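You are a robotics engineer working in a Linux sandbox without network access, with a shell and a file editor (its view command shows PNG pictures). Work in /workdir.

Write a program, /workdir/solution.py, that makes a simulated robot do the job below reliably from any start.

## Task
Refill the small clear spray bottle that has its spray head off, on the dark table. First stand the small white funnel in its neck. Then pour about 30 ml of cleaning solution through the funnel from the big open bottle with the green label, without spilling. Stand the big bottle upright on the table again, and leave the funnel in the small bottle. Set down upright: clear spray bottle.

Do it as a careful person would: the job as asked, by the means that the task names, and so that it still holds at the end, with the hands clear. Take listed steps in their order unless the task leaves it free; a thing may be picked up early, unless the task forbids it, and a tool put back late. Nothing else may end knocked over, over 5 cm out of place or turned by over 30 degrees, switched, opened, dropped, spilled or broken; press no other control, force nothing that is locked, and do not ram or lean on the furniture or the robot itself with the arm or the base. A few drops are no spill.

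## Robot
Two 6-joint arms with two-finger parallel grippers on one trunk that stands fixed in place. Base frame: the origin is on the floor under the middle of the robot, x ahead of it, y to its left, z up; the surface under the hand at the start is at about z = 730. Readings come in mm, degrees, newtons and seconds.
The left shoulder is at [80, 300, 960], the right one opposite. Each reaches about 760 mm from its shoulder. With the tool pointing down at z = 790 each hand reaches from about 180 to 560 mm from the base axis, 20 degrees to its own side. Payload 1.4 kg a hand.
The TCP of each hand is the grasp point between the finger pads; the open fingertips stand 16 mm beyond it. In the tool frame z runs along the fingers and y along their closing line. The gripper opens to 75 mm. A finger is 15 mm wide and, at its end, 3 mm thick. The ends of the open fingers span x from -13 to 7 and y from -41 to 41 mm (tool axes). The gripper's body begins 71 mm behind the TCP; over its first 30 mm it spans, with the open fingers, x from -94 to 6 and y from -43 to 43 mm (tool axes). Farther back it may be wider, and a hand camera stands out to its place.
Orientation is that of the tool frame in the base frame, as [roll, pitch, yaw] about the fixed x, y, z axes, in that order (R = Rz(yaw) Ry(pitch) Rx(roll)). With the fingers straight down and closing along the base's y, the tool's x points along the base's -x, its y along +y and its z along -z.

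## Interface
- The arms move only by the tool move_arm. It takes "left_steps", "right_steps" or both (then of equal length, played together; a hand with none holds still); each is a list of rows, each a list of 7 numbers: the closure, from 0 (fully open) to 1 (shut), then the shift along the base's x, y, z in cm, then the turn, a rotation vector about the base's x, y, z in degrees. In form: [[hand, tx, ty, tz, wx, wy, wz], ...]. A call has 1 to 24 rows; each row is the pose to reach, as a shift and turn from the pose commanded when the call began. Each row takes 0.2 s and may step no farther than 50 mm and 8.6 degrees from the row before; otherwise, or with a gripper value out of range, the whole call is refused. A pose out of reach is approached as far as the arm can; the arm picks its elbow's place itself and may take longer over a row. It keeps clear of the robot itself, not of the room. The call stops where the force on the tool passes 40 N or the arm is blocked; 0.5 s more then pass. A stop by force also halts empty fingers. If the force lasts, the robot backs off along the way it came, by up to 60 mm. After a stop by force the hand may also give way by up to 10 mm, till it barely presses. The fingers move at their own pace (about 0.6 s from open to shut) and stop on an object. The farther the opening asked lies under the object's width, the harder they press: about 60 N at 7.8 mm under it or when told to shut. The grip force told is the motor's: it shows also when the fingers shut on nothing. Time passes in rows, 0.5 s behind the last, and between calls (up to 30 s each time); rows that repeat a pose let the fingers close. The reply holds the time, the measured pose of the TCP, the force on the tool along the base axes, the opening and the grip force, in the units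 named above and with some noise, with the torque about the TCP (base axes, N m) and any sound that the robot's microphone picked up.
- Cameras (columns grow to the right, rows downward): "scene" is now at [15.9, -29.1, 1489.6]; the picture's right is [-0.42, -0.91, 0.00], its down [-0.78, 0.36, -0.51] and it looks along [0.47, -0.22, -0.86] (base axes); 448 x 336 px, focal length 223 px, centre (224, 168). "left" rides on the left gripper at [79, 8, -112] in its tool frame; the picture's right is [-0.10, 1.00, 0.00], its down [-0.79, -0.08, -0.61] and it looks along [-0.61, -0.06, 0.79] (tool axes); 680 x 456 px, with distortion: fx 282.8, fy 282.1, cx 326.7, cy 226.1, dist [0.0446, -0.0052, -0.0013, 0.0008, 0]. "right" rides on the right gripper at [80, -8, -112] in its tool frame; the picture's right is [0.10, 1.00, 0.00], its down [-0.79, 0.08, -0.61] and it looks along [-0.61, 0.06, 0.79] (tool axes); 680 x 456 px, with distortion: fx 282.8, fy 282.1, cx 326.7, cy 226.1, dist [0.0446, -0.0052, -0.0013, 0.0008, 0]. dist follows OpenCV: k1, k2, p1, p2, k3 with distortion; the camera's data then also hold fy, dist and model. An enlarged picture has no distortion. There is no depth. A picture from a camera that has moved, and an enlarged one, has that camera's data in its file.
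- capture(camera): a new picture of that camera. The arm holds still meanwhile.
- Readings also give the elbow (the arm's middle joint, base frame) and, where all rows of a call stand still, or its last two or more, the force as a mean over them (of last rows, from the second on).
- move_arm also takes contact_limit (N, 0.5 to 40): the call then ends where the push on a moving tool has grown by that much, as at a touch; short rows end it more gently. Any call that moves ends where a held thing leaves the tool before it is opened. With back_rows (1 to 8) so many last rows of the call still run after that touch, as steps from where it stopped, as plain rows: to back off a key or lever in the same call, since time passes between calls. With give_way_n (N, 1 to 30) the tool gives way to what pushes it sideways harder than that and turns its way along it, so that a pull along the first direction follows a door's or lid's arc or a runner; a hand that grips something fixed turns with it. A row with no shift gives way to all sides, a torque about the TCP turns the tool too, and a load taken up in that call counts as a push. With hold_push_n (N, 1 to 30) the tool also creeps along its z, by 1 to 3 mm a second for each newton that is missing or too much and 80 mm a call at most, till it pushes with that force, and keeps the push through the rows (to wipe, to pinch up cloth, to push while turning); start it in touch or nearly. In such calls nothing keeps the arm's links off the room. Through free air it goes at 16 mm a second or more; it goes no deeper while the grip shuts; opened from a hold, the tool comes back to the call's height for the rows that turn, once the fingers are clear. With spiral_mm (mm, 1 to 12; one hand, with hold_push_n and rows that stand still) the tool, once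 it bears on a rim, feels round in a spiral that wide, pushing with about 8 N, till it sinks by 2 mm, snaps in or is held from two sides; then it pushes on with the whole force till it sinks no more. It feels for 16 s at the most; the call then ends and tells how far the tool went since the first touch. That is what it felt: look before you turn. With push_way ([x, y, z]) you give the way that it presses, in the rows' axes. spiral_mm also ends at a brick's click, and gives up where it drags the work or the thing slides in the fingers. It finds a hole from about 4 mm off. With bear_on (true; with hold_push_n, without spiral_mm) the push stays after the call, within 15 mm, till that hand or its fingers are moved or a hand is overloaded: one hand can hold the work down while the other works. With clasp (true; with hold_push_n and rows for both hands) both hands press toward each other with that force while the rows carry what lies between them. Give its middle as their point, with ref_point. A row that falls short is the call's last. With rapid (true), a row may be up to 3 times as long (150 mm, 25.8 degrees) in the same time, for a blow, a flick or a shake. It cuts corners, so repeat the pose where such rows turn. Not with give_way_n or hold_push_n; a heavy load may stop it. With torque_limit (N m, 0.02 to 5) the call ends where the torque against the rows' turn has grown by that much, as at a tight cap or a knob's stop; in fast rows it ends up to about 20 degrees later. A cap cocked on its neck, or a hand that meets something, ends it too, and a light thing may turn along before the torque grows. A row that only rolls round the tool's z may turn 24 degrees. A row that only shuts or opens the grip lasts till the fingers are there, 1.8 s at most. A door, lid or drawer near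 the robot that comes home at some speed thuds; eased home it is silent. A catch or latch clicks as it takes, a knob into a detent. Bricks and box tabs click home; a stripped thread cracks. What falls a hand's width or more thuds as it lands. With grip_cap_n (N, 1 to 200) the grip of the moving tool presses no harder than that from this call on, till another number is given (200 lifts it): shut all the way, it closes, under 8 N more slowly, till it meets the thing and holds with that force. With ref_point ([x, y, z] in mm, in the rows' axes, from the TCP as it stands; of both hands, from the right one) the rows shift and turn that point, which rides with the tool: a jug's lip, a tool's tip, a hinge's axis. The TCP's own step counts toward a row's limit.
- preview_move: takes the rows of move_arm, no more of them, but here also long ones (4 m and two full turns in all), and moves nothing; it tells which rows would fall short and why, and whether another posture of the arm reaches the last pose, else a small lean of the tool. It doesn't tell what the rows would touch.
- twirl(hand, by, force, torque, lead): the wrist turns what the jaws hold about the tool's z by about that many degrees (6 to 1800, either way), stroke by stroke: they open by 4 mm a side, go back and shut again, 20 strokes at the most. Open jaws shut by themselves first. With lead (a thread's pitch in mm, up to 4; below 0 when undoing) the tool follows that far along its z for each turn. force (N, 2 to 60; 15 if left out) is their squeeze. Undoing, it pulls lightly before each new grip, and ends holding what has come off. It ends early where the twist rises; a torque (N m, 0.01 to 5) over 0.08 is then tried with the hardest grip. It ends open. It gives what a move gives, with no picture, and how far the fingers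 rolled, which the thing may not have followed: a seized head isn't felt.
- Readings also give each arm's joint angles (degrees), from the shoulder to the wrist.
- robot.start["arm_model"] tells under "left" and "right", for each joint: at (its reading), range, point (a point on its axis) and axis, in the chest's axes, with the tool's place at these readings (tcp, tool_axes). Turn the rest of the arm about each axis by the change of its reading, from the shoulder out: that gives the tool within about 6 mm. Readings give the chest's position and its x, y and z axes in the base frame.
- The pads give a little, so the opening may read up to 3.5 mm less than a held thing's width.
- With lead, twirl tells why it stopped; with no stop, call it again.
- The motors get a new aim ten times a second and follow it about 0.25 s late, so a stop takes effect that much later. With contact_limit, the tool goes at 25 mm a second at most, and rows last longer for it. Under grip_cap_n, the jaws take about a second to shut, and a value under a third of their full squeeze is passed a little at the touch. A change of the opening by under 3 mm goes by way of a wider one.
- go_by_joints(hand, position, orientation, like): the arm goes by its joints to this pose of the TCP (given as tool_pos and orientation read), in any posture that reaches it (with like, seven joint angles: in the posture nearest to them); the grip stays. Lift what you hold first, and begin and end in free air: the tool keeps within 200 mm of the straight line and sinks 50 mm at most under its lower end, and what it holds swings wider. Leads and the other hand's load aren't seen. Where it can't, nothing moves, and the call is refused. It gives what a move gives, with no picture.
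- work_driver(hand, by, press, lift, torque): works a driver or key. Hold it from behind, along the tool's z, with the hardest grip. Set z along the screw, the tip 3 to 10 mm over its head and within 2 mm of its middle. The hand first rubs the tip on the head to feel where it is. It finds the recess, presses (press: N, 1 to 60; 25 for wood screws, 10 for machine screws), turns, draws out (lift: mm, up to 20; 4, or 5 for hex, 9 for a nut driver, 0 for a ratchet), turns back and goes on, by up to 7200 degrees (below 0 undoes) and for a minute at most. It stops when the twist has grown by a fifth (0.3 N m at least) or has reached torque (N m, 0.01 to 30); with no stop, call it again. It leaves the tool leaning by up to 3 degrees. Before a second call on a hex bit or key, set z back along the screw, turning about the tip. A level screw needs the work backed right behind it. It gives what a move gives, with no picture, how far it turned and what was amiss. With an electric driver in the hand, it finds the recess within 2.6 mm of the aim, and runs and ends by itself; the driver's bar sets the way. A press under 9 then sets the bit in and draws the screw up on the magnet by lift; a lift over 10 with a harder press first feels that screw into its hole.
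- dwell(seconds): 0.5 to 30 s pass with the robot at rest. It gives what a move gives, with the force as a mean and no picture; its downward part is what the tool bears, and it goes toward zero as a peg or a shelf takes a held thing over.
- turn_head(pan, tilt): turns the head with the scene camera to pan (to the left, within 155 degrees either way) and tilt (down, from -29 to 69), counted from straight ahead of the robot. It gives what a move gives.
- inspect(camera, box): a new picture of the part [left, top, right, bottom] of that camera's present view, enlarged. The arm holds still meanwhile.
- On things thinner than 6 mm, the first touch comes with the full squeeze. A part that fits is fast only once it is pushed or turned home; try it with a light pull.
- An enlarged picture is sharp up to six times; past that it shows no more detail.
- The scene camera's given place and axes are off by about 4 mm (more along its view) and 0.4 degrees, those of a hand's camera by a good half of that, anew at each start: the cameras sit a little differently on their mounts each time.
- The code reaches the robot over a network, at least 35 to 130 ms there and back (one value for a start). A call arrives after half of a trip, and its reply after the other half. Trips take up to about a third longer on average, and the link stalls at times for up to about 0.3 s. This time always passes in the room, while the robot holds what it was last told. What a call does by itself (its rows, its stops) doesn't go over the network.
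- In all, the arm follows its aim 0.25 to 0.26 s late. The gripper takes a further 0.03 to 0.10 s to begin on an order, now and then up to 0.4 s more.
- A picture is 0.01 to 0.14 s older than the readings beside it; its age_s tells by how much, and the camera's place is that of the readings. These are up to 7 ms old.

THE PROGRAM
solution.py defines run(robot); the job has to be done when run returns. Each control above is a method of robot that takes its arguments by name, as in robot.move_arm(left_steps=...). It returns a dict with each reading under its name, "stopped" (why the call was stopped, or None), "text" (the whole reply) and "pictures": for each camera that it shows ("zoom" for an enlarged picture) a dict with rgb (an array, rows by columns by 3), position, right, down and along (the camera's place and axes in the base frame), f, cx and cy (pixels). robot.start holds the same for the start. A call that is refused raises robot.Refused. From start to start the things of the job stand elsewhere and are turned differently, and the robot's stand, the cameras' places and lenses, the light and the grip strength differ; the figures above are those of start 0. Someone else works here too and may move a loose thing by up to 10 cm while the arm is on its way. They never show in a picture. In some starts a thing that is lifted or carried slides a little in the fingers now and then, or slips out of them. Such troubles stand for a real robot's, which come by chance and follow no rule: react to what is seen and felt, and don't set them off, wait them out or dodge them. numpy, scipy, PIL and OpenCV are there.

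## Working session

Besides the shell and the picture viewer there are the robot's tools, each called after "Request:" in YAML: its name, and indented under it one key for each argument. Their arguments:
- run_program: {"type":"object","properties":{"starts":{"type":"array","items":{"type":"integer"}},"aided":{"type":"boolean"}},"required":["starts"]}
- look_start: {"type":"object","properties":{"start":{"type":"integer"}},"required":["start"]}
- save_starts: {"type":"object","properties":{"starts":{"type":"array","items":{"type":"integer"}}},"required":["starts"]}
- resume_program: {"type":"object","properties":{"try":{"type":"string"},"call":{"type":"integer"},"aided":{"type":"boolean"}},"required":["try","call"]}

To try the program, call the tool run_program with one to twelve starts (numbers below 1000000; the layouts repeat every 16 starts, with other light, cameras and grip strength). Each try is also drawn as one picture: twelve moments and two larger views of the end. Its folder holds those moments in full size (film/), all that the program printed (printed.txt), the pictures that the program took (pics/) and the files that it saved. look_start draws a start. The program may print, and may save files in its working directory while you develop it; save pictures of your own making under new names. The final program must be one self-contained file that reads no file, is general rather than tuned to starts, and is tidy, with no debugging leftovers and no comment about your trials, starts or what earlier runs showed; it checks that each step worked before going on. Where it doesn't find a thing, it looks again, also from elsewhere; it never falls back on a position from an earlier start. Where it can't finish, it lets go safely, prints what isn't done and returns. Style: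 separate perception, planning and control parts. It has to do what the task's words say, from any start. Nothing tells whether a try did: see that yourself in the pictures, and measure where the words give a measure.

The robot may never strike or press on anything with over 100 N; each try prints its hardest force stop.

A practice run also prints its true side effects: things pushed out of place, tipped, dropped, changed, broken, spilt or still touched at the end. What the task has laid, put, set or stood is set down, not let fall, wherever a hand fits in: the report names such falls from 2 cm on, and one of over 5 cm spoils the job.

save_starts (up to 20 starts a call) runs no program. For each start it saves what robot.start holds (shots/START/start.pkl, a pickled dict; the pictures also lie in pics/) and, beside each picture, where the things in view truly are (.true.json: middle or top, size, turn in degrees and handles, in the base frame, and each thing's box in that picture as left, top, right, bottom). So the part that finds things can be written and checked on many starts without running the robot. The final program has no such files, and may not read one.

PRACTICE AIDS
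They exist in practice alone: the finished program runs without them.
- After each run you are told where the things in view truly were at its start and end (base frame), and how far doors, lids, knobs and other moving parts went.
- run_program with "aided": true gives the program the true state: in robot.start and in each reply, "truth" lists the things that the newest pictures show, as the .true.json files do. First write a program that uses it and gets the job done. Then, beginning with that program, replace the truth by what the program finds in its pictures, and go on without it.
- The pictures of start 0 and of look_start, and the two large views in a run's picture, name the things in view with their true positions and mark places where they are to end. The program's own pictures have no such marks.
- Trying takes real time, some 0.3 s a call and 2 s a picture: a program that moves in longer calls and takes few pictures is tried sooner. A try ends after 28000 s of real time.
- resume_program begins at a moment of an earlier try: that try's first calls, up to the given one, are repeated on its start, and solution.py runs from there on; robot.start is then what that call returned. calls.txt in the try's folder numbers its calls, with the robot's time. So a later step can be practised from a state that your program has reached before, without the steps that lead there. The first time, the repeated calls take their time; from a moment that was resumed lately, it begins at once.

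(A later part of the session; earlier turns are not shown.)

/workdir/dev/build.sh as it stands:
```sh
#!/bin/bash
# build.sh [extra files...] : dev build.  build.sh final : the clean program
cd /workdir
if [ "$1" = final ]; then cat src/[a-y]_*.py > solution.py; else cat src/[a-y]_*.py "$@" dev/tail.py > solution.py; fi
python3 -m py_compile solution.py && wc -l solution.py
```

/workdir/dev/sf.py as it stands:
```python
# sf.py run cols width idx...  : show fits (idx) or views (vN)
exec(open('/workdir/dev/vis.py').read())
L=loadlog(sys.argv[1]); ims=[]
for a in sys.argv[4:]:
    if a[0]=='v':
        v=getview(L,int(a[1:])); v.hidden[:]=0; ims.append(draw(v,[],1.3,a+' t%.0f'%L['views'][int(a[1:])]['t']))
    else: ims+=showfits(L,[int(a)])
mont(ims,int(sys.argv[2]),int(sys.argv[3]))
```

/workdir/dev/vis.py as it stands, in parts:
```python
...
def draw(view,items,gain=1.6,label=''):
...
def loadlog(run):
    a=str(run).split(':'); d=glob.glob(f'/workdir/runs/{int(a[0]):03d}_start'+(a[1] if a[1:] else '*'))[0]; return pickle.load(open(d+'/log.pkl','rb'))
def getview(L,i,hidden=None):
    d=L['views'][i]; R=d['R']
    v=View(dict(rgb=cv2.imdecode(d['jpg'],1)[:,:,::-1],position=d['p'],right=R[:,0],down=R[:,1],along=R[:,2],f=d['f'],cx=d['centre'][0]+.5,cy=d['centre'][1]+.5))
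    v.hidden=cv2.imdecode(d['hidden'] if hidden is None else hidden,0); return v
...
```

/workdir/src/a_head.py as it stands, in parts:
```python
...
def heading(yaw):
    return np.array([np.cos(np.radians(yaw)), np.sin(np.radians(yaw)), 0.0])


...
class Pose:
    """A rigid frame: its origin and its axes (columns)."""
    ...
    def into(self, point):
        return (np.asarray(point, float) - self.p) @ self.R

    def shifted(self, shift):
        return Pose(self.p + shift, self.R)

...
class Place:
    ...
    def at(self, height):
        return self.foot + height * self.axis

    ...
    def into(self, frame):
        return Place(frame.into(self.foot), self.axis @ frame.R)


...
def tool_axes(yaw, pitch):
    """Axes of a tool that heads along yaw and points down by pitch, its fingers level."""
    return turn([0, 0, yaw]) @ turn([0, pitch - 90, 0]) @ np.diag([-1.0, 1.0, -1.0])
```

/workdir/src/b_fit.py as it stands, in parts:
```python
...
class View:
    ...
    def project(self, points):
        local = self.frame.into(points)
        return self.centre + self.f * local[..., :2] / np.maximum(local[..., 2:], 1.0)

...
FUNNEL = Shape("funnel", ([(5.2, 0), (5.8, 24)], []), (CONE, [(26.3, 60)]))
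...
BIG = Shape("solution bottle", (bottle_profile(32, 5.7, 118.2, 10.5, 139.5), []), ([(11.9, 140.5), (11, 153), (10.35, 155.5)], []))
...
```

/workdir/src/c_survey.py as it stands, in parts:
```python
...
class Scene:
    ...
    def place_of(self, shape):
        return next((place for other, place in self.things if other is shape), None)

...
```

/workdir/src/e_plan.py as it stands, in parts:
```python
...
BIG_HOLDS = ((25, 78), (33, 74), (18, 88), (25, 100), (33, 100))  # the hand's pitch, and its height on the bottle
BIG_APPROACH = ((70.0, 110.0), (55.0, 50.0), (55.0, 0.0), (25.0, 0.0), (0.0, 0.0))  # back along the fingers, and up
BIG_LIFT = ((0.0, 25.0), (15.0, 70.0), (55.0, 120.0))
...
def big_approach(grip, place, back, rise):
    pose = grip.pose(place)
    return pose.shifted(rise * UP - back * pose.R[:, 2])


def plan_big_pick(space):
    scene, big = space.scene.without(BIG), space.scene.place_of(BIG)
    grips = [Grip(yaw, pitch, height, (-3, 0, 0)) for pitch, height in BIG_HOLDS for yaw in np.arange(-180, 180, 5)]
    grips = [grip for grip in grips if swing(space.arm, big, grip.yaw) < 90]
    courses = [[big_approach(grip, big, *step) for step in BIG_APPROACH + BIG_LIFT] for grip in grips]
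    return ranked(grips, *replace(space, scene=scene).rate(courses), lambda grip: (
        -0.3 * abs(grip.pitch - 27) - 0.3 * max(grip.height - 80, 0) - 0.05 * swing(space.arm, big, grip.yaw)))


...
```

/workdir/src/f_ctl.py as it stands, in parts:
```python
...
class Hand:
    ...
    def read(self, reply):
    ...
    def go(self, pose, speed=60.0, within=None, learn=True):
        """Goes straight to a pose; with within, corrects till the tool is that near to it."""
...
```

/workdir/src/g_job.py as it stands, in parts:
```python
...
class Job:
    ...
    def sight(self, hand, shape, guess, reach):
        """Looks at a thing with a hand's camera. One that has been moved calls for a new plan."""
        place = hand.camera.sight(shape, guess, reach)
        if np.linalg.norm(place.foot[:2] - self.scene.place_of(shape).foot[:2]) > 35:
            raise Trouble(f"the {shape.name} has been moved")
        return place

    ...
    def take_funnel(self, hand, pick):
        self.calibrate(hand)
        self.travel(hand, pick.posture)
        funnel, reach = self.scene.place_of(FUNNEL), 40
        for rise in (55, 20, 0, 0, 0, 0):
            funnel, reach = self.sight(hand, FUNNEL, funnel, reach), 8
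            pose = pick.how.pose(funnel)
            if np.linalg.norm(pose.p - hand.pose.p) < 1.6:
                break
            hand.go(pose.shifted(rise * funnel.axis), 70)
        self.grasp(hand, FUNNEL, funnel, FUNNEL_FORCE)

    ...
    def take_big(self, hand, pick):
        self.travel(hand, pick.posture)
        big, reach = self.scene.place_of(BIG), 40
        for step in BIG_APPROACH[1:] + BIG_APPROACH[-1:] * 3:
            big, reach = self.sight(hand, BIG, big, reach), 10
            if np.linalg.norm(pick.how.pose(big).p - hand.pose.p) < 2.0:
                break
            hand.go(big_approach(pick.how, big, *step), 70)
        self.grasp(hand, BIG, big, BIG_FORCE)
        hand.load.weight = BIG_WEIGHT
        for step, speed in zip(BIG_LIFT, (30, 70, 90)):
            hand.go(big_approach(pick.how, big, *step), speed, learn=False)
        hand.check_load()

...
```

View /workdir/dev/m.png

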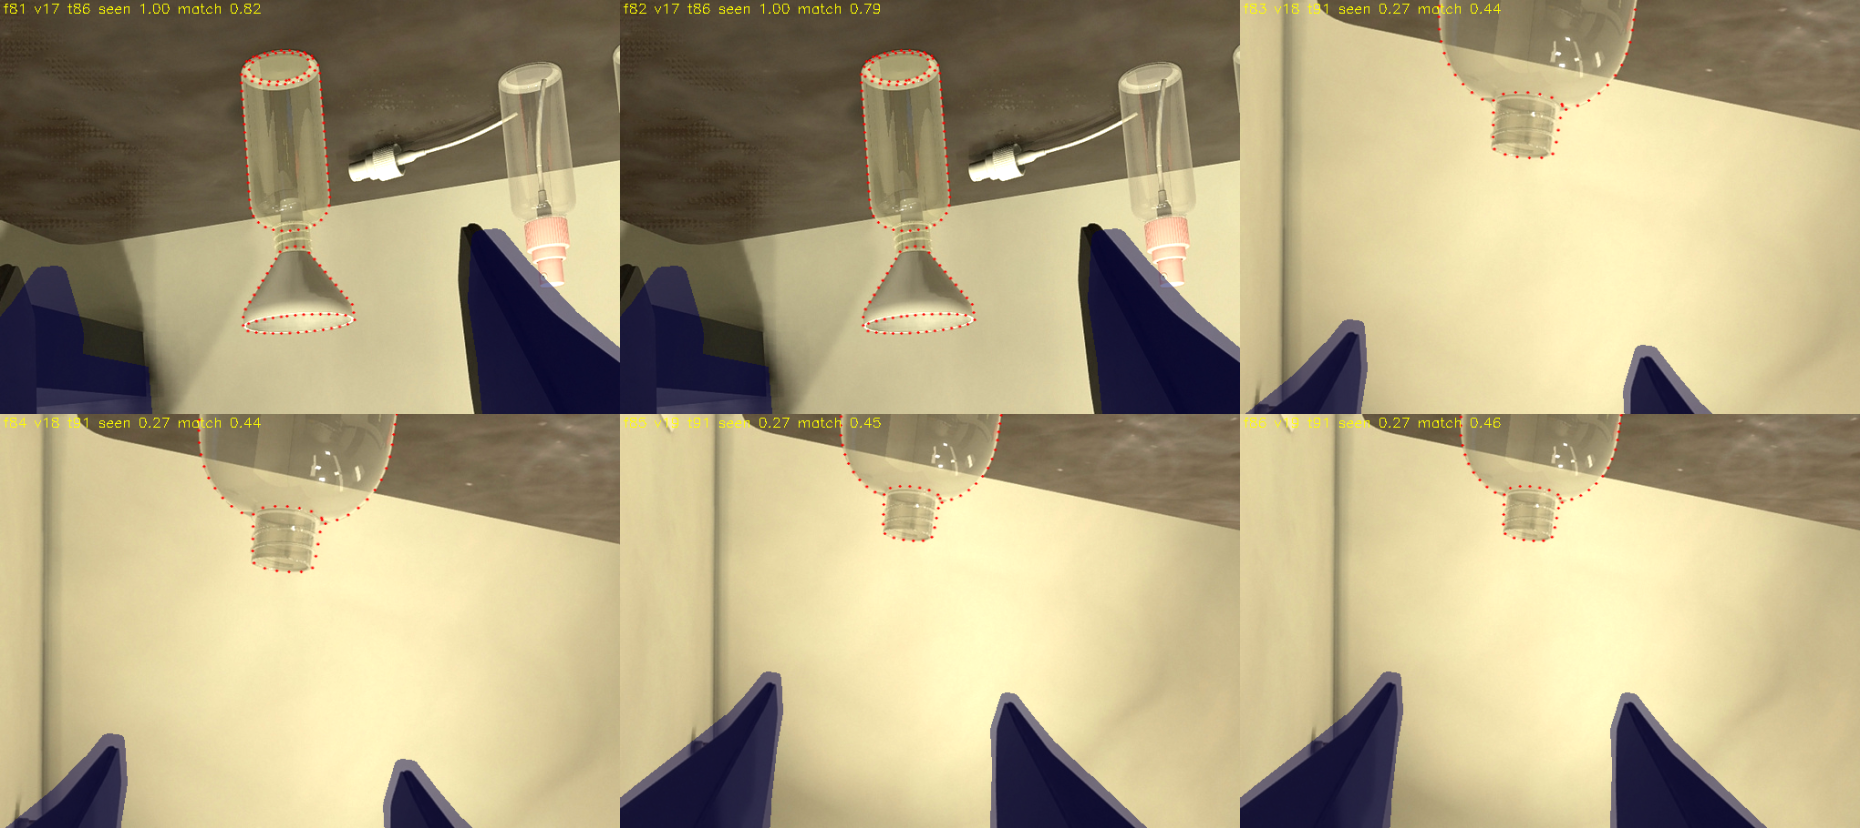

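```bash
cd /workdir && python3 - <<'E'
p='src/e_plan.py'; s=open(p).read()
s=s.replace("BIG_APPROACH = ((70.0, 110.0), (55.0, 50.0), (55.0, 0.0), (25.0, 0.0), (0.0, 0.0))","BIG_APPROACH = ((60.0, 55.0), (55.0, 0.0), (22.0, 0.0), (0.0, 0.0))")
s=s.replace('''def plan_big_pick(space):''','''def big_scout(grip, place):
    """A pose above the bottle's height from which the hand's camera sees all of it."""
    return Pose(place.at(190) - 125 * heading(grip.yaw), tool_axes(grip.yaw, 56))


def plan_big_pick(space):''')
s=s.replace("courses = [[big_approach(grip, big, *step) for step in BIG_APPROACH + BIG_LIFT] for grip in grips]","courses = [[big_scout(grip, big)] + [big_approach(grip, big, *step) for step in BIG_APPROACH + BIG_LIFT] for grip in grips]")
open(p,'w').write(s)
p='src/g_job.py'; s=open(p).read()
s=s.replace('''        big, reach = self.scene.place_of(BIG), 40
        for step in BIG_APPROACH[1:] + BIG_APPROACH[-1:] * 3:
            big, reach = self.sight(hand, BIG, big, reach), 10
            if np.linalg.norm(pick.how.pose(big).p - hand.pose.p) < 2.0:
                break
            hand.go(big_approach(pick.how, big, *step), 70)
''','''        big = self.sight(hand, BIG, self.scene.place_of(BIG), 40)
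        hand.go(big_approach(pick.how, big, *BIG_APPROACH[0]), 120, learn=False)
        for step in BIG_APPROACH[1:] + BIG_APPROACH[-1:] * 3:
            hand.go(big_approach(pick.how, big, *step), 70)
            big = self.sight(hand, BIG, big, 12)
            if np.linalg.norm(pick.how.pose(big).p - hand.pose.p) < 2.0:
                break
''')
s=s.replace('''        funnel, reach = self.scene.place_of(FUNNEL), 40
        for rise in (55, 20, 0, 0, 0, 0):
            funnel, reach = self.sight(hand, FUNNEL, funnel, reach), 8
            pose = pick.how.pose(funnel)
            if np.linalg.norm(pose.p - hand.pose.p) < 1.6:
                break
            hand.go(pose.shifted(rise * funnel.axis), 70)
''','''        funnel = self.sight(hand, FUNNEL, self.scene.place_of(FUNNEL), 40)
        for rise in (55, 20, 0, 0, 0, 0):
            hand.go(pick.how.pose(funnel).shifted(rise * funnel.axis), 70)
            funnel = self.sight(hand, FUNNEL, funnel, 8)
            miss = np.abs(hand.pose.into(pick.how.pose(funnel).p))
            if np.all(miss < (2.5, 1.0, 2.5)):
                break
''')
s=s.replace('''            if np.linalg.norm(pick.how.pose(big).p - hand.pose.p) < 2.0:
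                break
''','''            if np.all(np.abs(hand.pose.into(pick.how.pose(big).p)) < (4.0, 1.5, 3.0)):
                break
''')
open(p,'w').write(s)
E
dev/build.sh; (OMP_NUM_THREADS=1 python3 dev/t12.py 0 1 2 3 4 5 6 7 > /tmp/a.txt 2>&1 &  OMP_NUM_THREADS=1 python3 dev/t12.py 8 9 10 11 12 14 15 > /tmp/b.txt 2>&1; wait); cat /tmp/a.txt /tmp/b.txt | cut -d'|' -f2
```

```text
1616 solution.py
 left 21(y-35 p25 h78) 26(y-105 k-15) L28 az-90 el20 d270 1s 7s
 right 19(y25 p33 h100) 22(y45 k15) L30 az105 el20 d340 1s 5s
 NONE 1s 1s
 left 21(y5 p25 h78) 22(y0 k30) L29 az-120 el20 d340 1s 5s
 NONE 1s 1s
 right 20(y20 p25 h78) 22(y15 k30) L19 az135 el28 d520 1s 4s
 right 20(y10 p33 h100) 18(y90 k15) L27 az90 el28 d420 1s 4s
 right 20(y25 p25 h100) 26(y-60 k-15) L32 az75 el20 d340 1s 5s
 right 21(y10 p25 h78) 26(y-60 k-15) L29 az90 el20 d420 1s 5s
 right 21(y5 p25 h78) 26(y-90 k-15) L29 az135 el20 d340 2s 5s
 right 15(y20 p25 h100) 21(y-45 k-30) L24 az90 el20 d340 1s 5s
 NONE 1s 1s
 left 21(y0 p25 h78) 22(y15 k30) L30 az-120 el20 d420 1s 5s
 right 20(y-20 p25 h78) 22(y-30 k-30) L26 az90 el20 d420 1s 5s
 right 20(y-25 p25 h78) 26(y-105 k-15) L21 az105 el20 d420 1s 6s
```

Request:
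run_program:
  starts: [8]
  aided: true

```text
start 8: the program ran to its end; ended at 198 s after 173 calls; force stops 0; side effects: none; picture: runs/017_start8/film.png
truly, at the start (base frame, mm): small white funnel middle [262.0, 12.0, 760.0], turned 65.0 degrees; white-topped spray bottle middle [416.0, -78.0, 777.0], turned 13.0 degrees; solution bottle middle [683.0, -223.0, 808.0], turned 38.0 degrees; dark table top [600.0, 292.0, 730.0], turned 180.0 degrees; white spray button middle [427.0, -220.0, 741.0], slid to -0.0 (shut 0.0, open 5.0); pink spray button middle [533.0, -146.0, 837.0], slid to -0.0 (shut 0.0, open 5.0); white spray head middle [458.0, -214.0, 740.0], turned 102.0 degrees; pink spray head middle [533.0, -146.0, 805.0], turned -140.0 degrees; pink-topped spray bottle middle [533.0, -146.0, 776.0], turned -140.0 degrees; dip tube of the white head middle [507.0, -200.0, 736.0], turned to 0.2 degrees (shut -32.0, open 32.0); purple spray button middle [589.0, -137.0, 837.0], slid to -0.0 (shut 0.0, open 5.0); dip tube of the pink head middle [536.0, -144.0, 756.0], turned to -0.1 degrees (shut -32.0, open 32.0); purple spray head middle [589.0, -137.0, 805.0], turned -30.0 degrees; purple-topped spray bottle middle [589.0, -137.0, 776.0], turned -30.0 degrees; dip tube of the purple head middle [585.0, -139.0, 756.0], turned to -0.1 degrees (shut -32.0, open 32.0); blue spray button middle [470.0, 650.0, 837.0], slid to -0.0 (shut 0.0, open 5.0)
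truly, at the end (base frame, mm): small white funnel middle [416.0, -78.0, 828.0], turned 19.0 degrees; white-topped spray bottle middle [416.0, -78.0, 777.0], turned 13.0 degrees; solution bottle middle [685.0, -221.0, 808.0], turned 33.0 degrees; dark table top [600.0, 292.0, 730.0], turned 180.0 degrees; white spray button middle [427.0, -220.0, 741.0], slid to -0.0 (shut 0.0, open 5.0); white spray head middle [458.0, -214.0, 740.0], turned 102.0 degrees; pink spray button middle [533.0, -146.0, 837.0], slid to -0.0 (shut 0.0, open 5.0); pink spray head middle [533.0, -146.0, 805.0], turned -140.0 degrees
truly, parts that move: white spray button slides from 0 (shut) to 5 (open) mm: -0 at the start, -0 to -0 on the way, -0 at the end; pink spray button slides from 0 (shut) to 5 (open) mm: -0 at the start, -0 to -0 on the way, -0 at the end; dip tube of the white head turns from -32 (shut) to 32 (open) degrees: 0.2 at the start, 0.2 to 0.2 on the way, 0.2 at the end; purple spray button slides from 0 (shut) to 5 (open) mm: -0 at the start, -0 to -0 on the way, -0 at the end; dip tube of the pink head turns from -32 (shut) to 32 (open) degrees: -0.1 at the start, -0.1 to -0.1 on the way, -0.1 at the end; dip tube of the purple head turns from -32 (shut) to 32 (open) degrees: -0.1 at the start, -0.1 to -0.1 on the way, -0.1 at the end; blue spray button slides from 0 (shut) to 5 (open) mm: -0 at the start, -0 to -0 on the way, -0 at the end; flip lid of the solution bottle turns from 0 (shut) to 150 (open) degrees: -0 at the start, -0 to -0 on the way, -0 at the end
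.2] [ 0.1 -0.  -0.1]
  142.1 #123 f105 level 29.5 B[370, -6, 891] t82
  143.1 #124 f105    go err [0.3 0.4 1. ] [ 0.2 -0.1 -0.1]
  143.1 #125 f105 level 30.5 B[370, -5, 891] t82
  144.2 #126 f105    go err [-1.3 -0.5  0.3] [-0.1  0.4 -0.1]
  144.2 #127 f105 level 32.5 B[368, -6, 890] t82
  145.2 #128 f105    go err [-1.1  0.6  1.1] [0.2 0.2 0.1]
  145.2 #129 f105 level 34.25 B[368, -5, 892] t83
  146.4 #130 f105    go err [-1.2  0.7  0.9] [ 0.  -0.   0.1]
  146.4 #131 f105 level 37.5 B[369, -5, 891] t83
  147.5 #132 f105    go err [-0.4  0.3  1. ] [ 0. -0.  0.]
  147.5 #133 f105 level 37.5 B[369, -5, 891] t83
  148.6 #134 f105    go err [1.3 0.5 2.3] [ 0.2 -0.3  0. ]
  148.6 #135 f105 level 38.25 B[371, -5, 893] t83
  149.6 #136 f105    go err [0.2 1.2 1.5] [ 0.5 -0.2  0.1]
  149.6 #137 f105 level 41.0 B[370, -4, 892] t83
  150.7 #138 f105    go err [-1.3 -0.3  1.1] [ 0.1  0.4 -0.1]
  150.7 #139 f105 level 43.25 B[368, -6, 892] t83
  152.1 #140 f105    go err [-1.2  0.4  0.8] [0.3 0.2 0. ]
  155.7 #142 f105 level 44.75 B[369, -5, 890] t75
  157.7 #143 f105    go err [-1.3  0.2 -1.5] [ 0.2  0.4 -0. ]
  160.9 #144 f105    go err [-0.  0.  4.] [ 0.4 -0.2 -0.1]
  170.2 #146 f105 travel right [ 629.1 -236.   954.9] lag [-0.  -0.6 -0.1 -0.1  0.2  0.2]
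  170.2 #147 f107 held [-2.4 -0.8  1.6] [-50.   -0.3 -28. ] s0.35 m0.68 open 62.4 46.7 | at [ 631.7 -236.4  956.2] t4.9 B[621, -235, 968] t8
  173.9 #148 f107    go err [ 1.7 -1.   7.1] [-0.  -0.9 -0.2]
  173.9 #149 f109 held [-2.7 -0.4 -1.3] [-49.7  -0.3 -28.5] s0.35 m0.77 open 62.4 46.0 | at [ 692.7 -223.2  846.5] t2.9 B[686, -224, 855] t0
  175.6 #150 f109    go err [ 1.9 -0.1  4.3] [-0.  -0.5  0.2]
  175.6 #151 f111 held [-2.7 -0.2 -1.8] [-49.6   0.  -28.7] s0.35 m0.85 open 62.4 46.4 | at [ 692.5 -221.9  812.2] t3.5 B[686, -223, 820] t1
  177.5 #152 f111    go err [0.6 2.  2.9] [ 0.3 -0.2  0.3]
  178.7 #153 f111    go err [ 1.5 -1.2  3.1] [ 0.1 -0.3 -0.3]
  182.6 #155 f111    go err [-3.   1.  -7.6] [0.3 1.  0.2]
  184.2 #156 f111    go err [-0.3  0.8 -4.8] [-0.1  0.6 -0.1]
  189.0 #157 f111 travel right [ 225.3 -295.8 1090.5] lag [ 0.   0.3 -0.3  0.2  0.4  0.4]
  195.9 #159 f111 travel left [ 224.7  294.  1090.1] lag [ 0.1 -0.1  0.1 -0.  -0.2 -0.1]
  196.9 #173 f134 survey [('solution bottle', [681.0, -224.0]), ('capped bottle', [529.0, -149.0]), ('capped bottle', [585.0, -140.0]), ('spray bottle with the funnel', [411.0, -80.0])]
Done: the funnel stands in the spray bottle, which holds 30 ml.
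real 675 cpu 52
```

```bash
cd /workdir && cut -c1-200 runs/017_start8/printed.txt | sed -n '40,135p' | grep -v "^ *[0-9.]* #1[0-3][0-9] f105    go err"
```

```text
   89.0 #66 f83 sight right solution bottle [ 675.6 -221.9  716.9] [ 3.1 -0.5] s1.00 m0.89 B[683, -223, 808] t0
   92.0 #67 f83    go err [-2.1  0.   2.2] [-0.   0.1  0.2]
   93.9 #68 f83    go err [-0.5 -0.3  1.4] [-0.1  0.1  0.1]
   93.9 #69 f85 sight right solution bottle [ 683.5 -221.2  716.5] [ 3.4 -0.6] s0.97 m0.64 B[683, -223, 808] t0
   95.8 #70 f85    go err [2.4 0.4 2.4] [-0.2 -0.6  0.3]
   95.8 #72 f89 sight right solution bottle [ 683.8 -221.7  718.4] [ 4.8 -0.4] s0.83 m0.64 B[683, -223, 808] t0
   97.8 #73 f89    go err [-0.8  1.5  1. ] [ 0.3 -0.  -0.2]
   97.8 #74 f91 sight right solution bottle [ 684.6 -221.3  720.1] [ 4.2 -0.4] s0.62 m0.73 B[683, -223, 808] t0
  101.5 #77 f93 held [-3.5 -0.2 -1.9] [-50.9   0.2 -26.2] s0.35 m0.89 open 63.0 50.1 | at [ 688.3 -221.4  798.1] t2.5 B[683, -222, 808] t0
  103.7 #78 f93    go err [ -4.1  -0.4 -13.9] [ 0.   1.2 -0. ]
  105.6 #79 f93    go err [ -3.9   0.5 -15.6] [0.  1.6 0.1]
  107.8 #80 f93    go err [-0.1  1.4 -9.7] [-0.1  0.9  0.1]
  107.8 #81 f95 held [-3.4 -0.2 -1.6] [-50.9   0.  -26.4] s0.35 m0.76 open 63.0 49.9 | at [ 642.  -229.8  935.8] t2.8 B[636, -228, 944] t1
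  117.2 #83 f95 travel right [474.1   9.2 908.8] lag [ 0.   1.2 -0.2 -0.  -0.2  0.2]
  117.2 #84 f97 held [-3.1 -0.4 -2.2] [-50.   -0.  -27.9] s0.35 m0.96 open 63.0 49.7 | at [475.1   6.4 910.8] t60.2 B[473, 12, 911] t61
  119.2 #86 f99    go err [-2.1 -0.  -4.2] [-0.4  0.1  0.1]
  119.2 #87 f101 held [-3.  -0.5 -2.4] [-49.9  -0.1 -28.2] s0.35 m0.98 open 63.0 49.9 | at [478.    1.6 912. ] t64.7 B[474, 9, 912] t65
  122.8 #89 f103    go err [ 1.   0.8 -4. ] [-0.   1.   0.2]
  124.4 #90 f103    go err [0.6 0.1 2.2] [ 0.3 -0.1 -0. ]
  124.4 #90 f103 rim [415.4 -86.2 859. ] [2.6 0. ] F[416, -78, 828] t2 centre-rim [-41.6  75.6  32.5]
  124.4 #91 f105 sight left spray bottle with the funnel [407.9 -67.8 724.3] [-0.8 -2.2] s1.00 m0.69 S[416, -78, 777] t0
  124.4 #93 f105 level 0.0 B[370, -3, 893] t72
  125.8 #94 f105    go err [-0.8 -0.1 -1.3] [ 0.  -0.   0.3]
  125.8 #95 f105 level 0.0 B[368, -3, 889] t73
  127.0 #96 f105    go err [-0.9  0.9  0. ] [-0.2 -0.   0.1]
  127.0 #97 f105 level 0.0 B[368, -3, 889] t74
  128.3 #98 f105    go err [0.3 1.  0.8] [ 0.1  0.1 -0.2]
  128.3 #99 f105 level 0.0 B[369, -3, 890] t75
  129.5 #101 f105 level 0.0 B[368, -3, 887] t76
  130.7 #103 f105 level 0.0 B[370, -5, 890] t77
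  132.0 #105 f105 level 0.0 B[370, -4, 891] t77
  133.2 #107 f105 level 0.0 B[368, -5, 890] t79
  134.4 #109 f105 level 0.0 B[369, -5, 892] t80
  135.7 #111 f105 level 6.25 B[368, -6, 891] t80
  136.7 #113 f105 level 8.5 B[369, -5, 891] t81
  137.9 #115 f105 level 12.0 B[368, -5, 891] t82
  139.0 #117 f105 level 17.75 B[370, -5, 892] t82
  140.1 #119 f105 level 21.5 B[371, -5, 892] t82
  141.1 #121 f105 level 25.25 B[369, -6, 891] t82
  142.1 #123 f105 level 29.5 B[370, -6, 891] t82
  143.1 #125 f105 level 30.5 B[370, -5, 891] t82
  144.2 #127 f105 level 32.5 B[368, -6, 890] t82
  145.2 #129 f105 level 34.25 B[368, -5, 892] t83
  146.4 #131 f105 level 37.5 B[369, -5, 891] t83
  147.5 #133 f105 level 37.5 B[369, -5, 891] t83
  148.6 #135 f105 level 38.25 B[371, -5, 893] t83
  149.6 #137 f105 level 41.0 B[370, -4, 892] t83
  150.7 #139 f105 level 43.25 B[368, -6, 892] t83
  152.1 #140 f105    go err [-1.2  0.4  0.8] [0.3 0.2 0. ]
  155.7 #142 f105 level 44.75 B[369, -5, 890] t75
  157.7 #143 f105    go err [-1.3  0.2 -1.5] [ 0.2  0.4 -0. ]
  160.9 #144 f105    go err [-0.  0.  4.] [ 0.4 -0.2 -0.1]
  170.2 #146 f105 travel right [ 629.1 -236.   954.9] lag [-0.  -0.6 -0.1 -0.1  0.2  0.2]
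  170.2 #147 f107 held [-2.4 -0.8  1.6] [-50.   -0.3 -28. ] s0.35 m0.68 open 62.4 46.7 | at [ 631.7 -236.4  956.2] t4.9 B[621, -235, 968] t8
  173.9 #148 f107    go err [ 1.7 -1.   7.1] [-0.  -0.9 -0.2]
  173.9 #149 f109 held [-2.7 -0.4 -1.3] [-49.7  -0.3 -28.5] s0.35 m0.77 open 62.4 46.0 | at [ 692.7 -223.2  846.5] t2.9 B[686, -224, 855] t0
  175.6 #150 f109    go err [ 1.9 -0.1  4.3] [-0.  -0.5  0.2]
  175.6 #151 f111 held [-2.7 -0.2 -1.8] [-49.6   0.  -28.7] s0.35 m0.85 open 62.4 46.4 | at [ 692.5 -221.9  812.2] t3.5 B[686, -223, 820] t1
  177.5 #152 f111    go err [0.6 2.  2.9] [ 0.3 -0.2  0.3]
  178.7 #153 f111    go err [ 1.5 -1.2  3.1] [ 0.1 -0.3 -0.3]
  182.6 #155 f111    go err [-3.   1.  -7.6] [0.3 1.  0.2]
  184.2 #156 f111    go err [-0.3  0.8 -4.8] [-0.1  0.6 -0.1]
  189.0 #157 f111 travel right [ 225.3 -295.8 1090.5] lag [ 0.   0.3 -0.3  0.2  0.4  0.4]
  195.9 #159 f111 travel left [ 224.7  294.  1090.1] lag [ 0.1 -0.1  0.1 -0.  -0.2 -0.1]
  196.9 #173 f134 survey [('solution bottle', [681.0, -224.0]), ('capped bottle', [529.0, -149.0]), ('capped bottle', [585.0, -140.0]), ('spray bottle with the funnel', [411.0, -80.0])]
Done: the funnel stands in the spray bottle, which holds 30 ml.
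real 675 cpu 52
```

View /workdir/runs/017_start8/film.png

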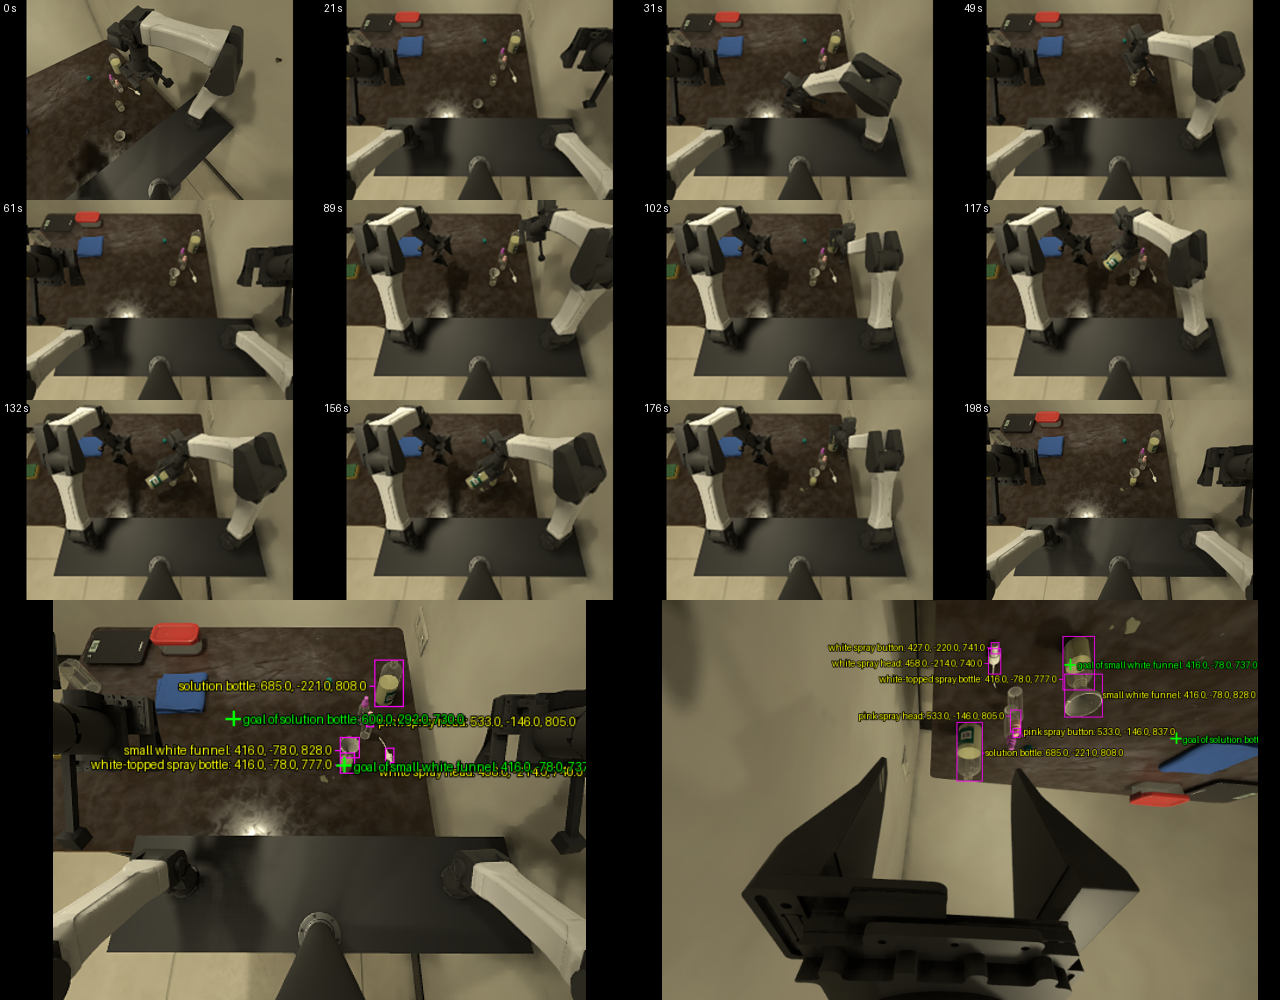

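```bash
cd /workdir && python3 - <<'E'
exec(open('/workdir/dev/vis.py').read())
L=loadlog(17)
for i,v in enumerate(L['views']): print(i,v['cam'],round(v['t'],1),end=' | ')
n=len(L['views']); v=getview(L,n-1); v.hidden[:]=0
c=v.project(np.array([400,-60,760.])).astype(int); im=draw(v,[],1.5)[c[1]-140:c[1]+140,c[0]-200:c[0]+200]
cv2.imwrite('dev/m2.png',cv2.resize(im,None,fx=3,fy=3,interpolation=cv2.INTER_CUBIC))
E
python3 dev/sf.py 17 5 380 v38 v39 v40 v41 v42 v43 v44 v45 v46 v47 v49 v51 v53 v54 v55
```

```text
0 scene 6.3 | 1 scene 6.3 | 2 right 21.2 | 3 right 26.2 | 4 right 28.2 | 5 right 29.9 | 6 right 31.3 | 7 right 32.5 | 8 right 36.1 | 9 right 43.4 | 10 right 45.5 | 11 right 47.1 | 12 right 49.4 | 13 right 51.3 | 14 scene 61.2 | 15 scene 61.2 | 16 left 84.6 | 17 right 89.0 | 18 right 93.9 | 19 right 95.8 | 20 right 95.8 | 21 right 97.8 | 22 right 101.5 | 23 right 107.8 | 24 right 117.2 | 25 right 117.2 | 26 right 119.2 | 27 right 119.2 | 28 left 124.4 | 29 left 124.4 | 30 left 124.4 | 31 left 125.8 | 32 left 127.0 | 33 left 128.3 | 34 left 129.5 | 35 left 130.7 | 36 left 132.0 | 37 left 133.2 | 38 left 134.4 | 39 left 135.7 | 40 left 136.7 | 41 left 137.9 | 42 left 139.0 | 43 left 140.1 | 44 left 141.1 | 45 left 142.1 | 46 left 143.1 | 47 left 144.2 | 48 left 145.2 | 49 left 146.4 | 50 left 147.5 | 51 left 148.6 | 52 left 149.6 | 53 left 150.7 | 54 left 155.7 | 55 right 170.2 | 56 right 173.9 | 57 right 175.6 | 58 scene 196.9 | 59 scene 196.9 | 
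```

View /workdir/dev/m2.png

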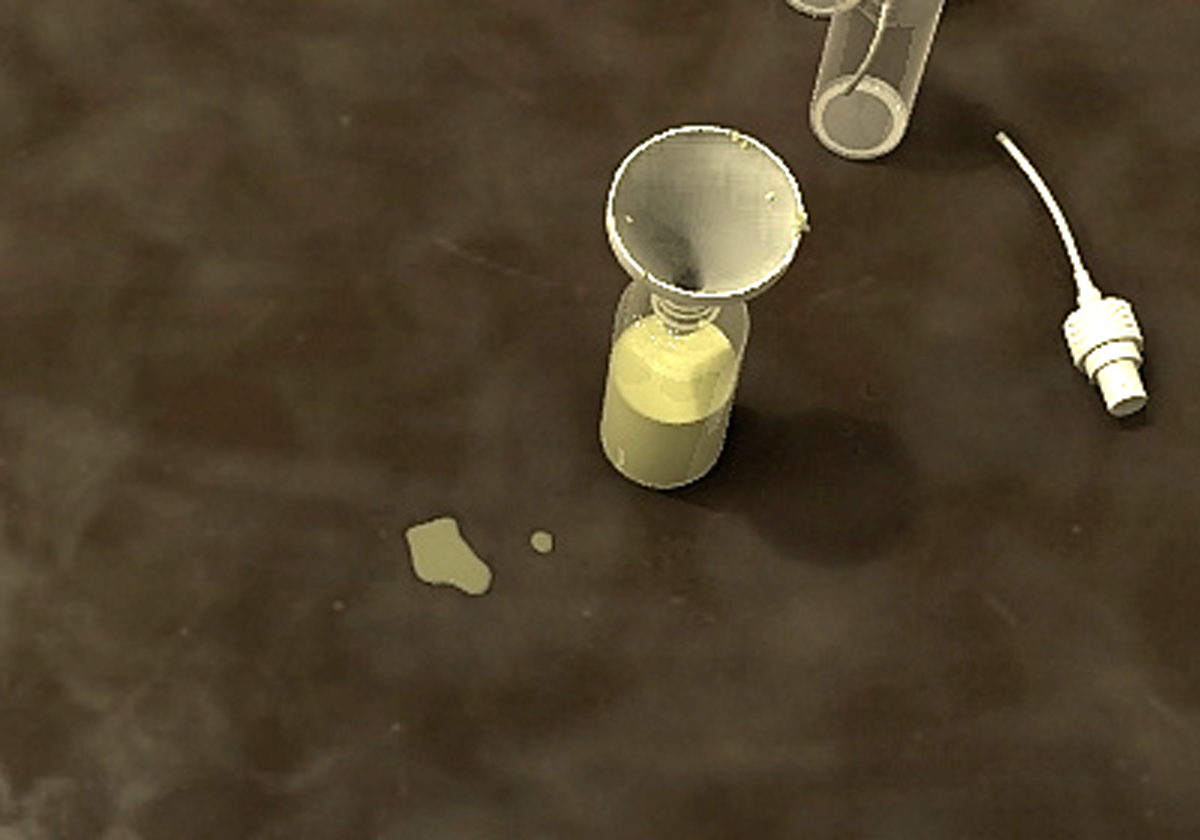

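View /workdir/dev/m.png

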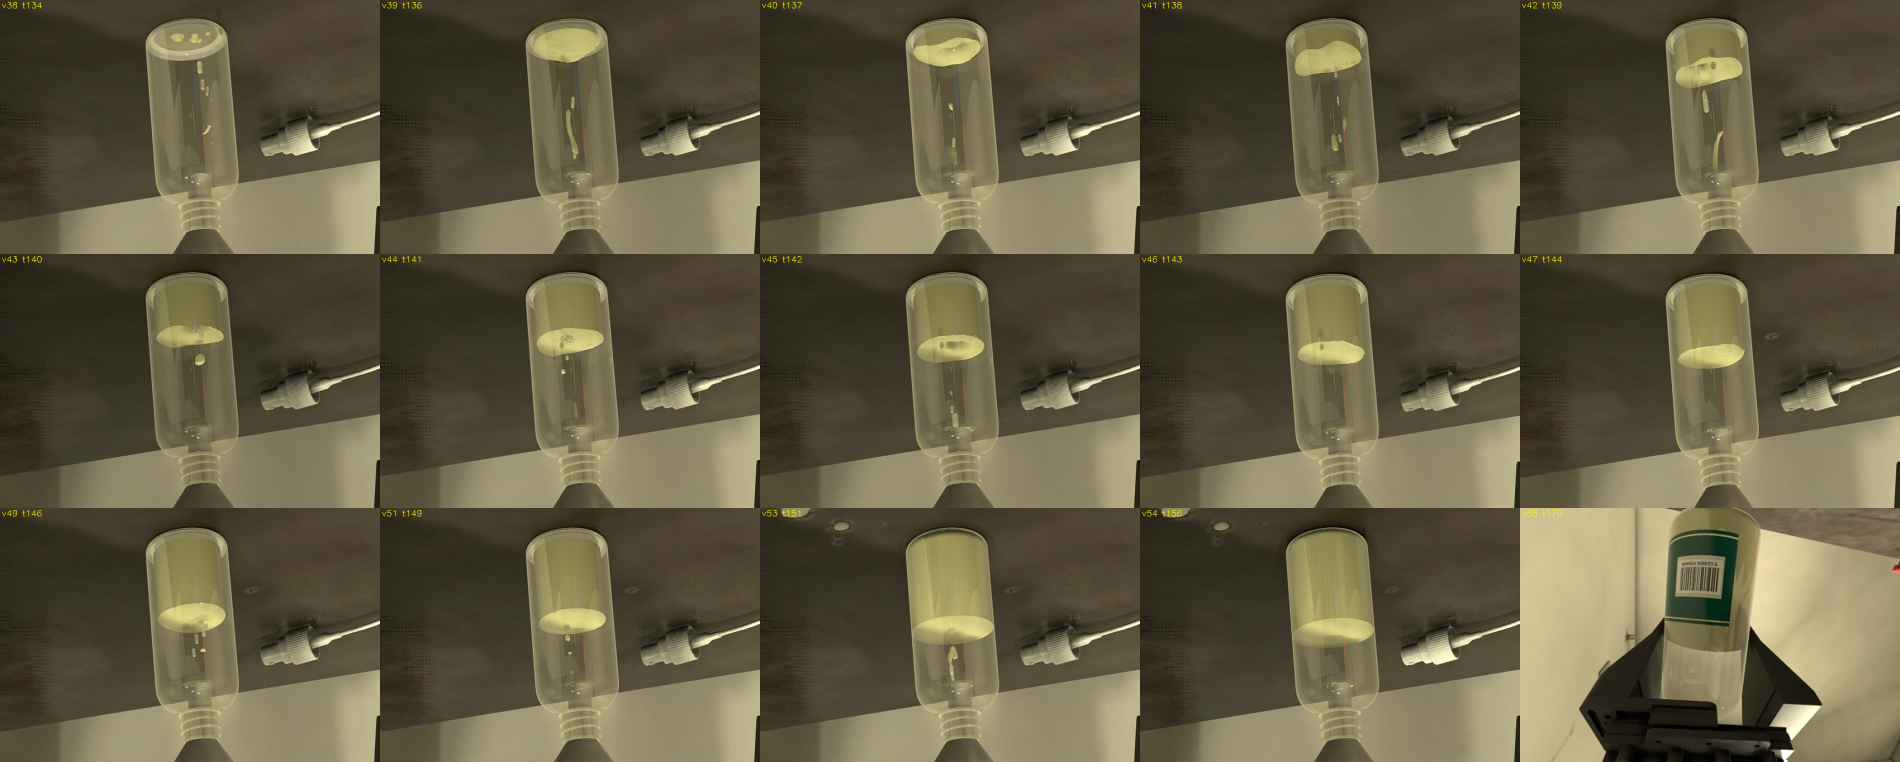

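```bash
cd /workdir && python3 dev/sf.py 17 4 475 82 84 86 88 90 92 94 96 98 102 104 106
```

```text
(no output)
```

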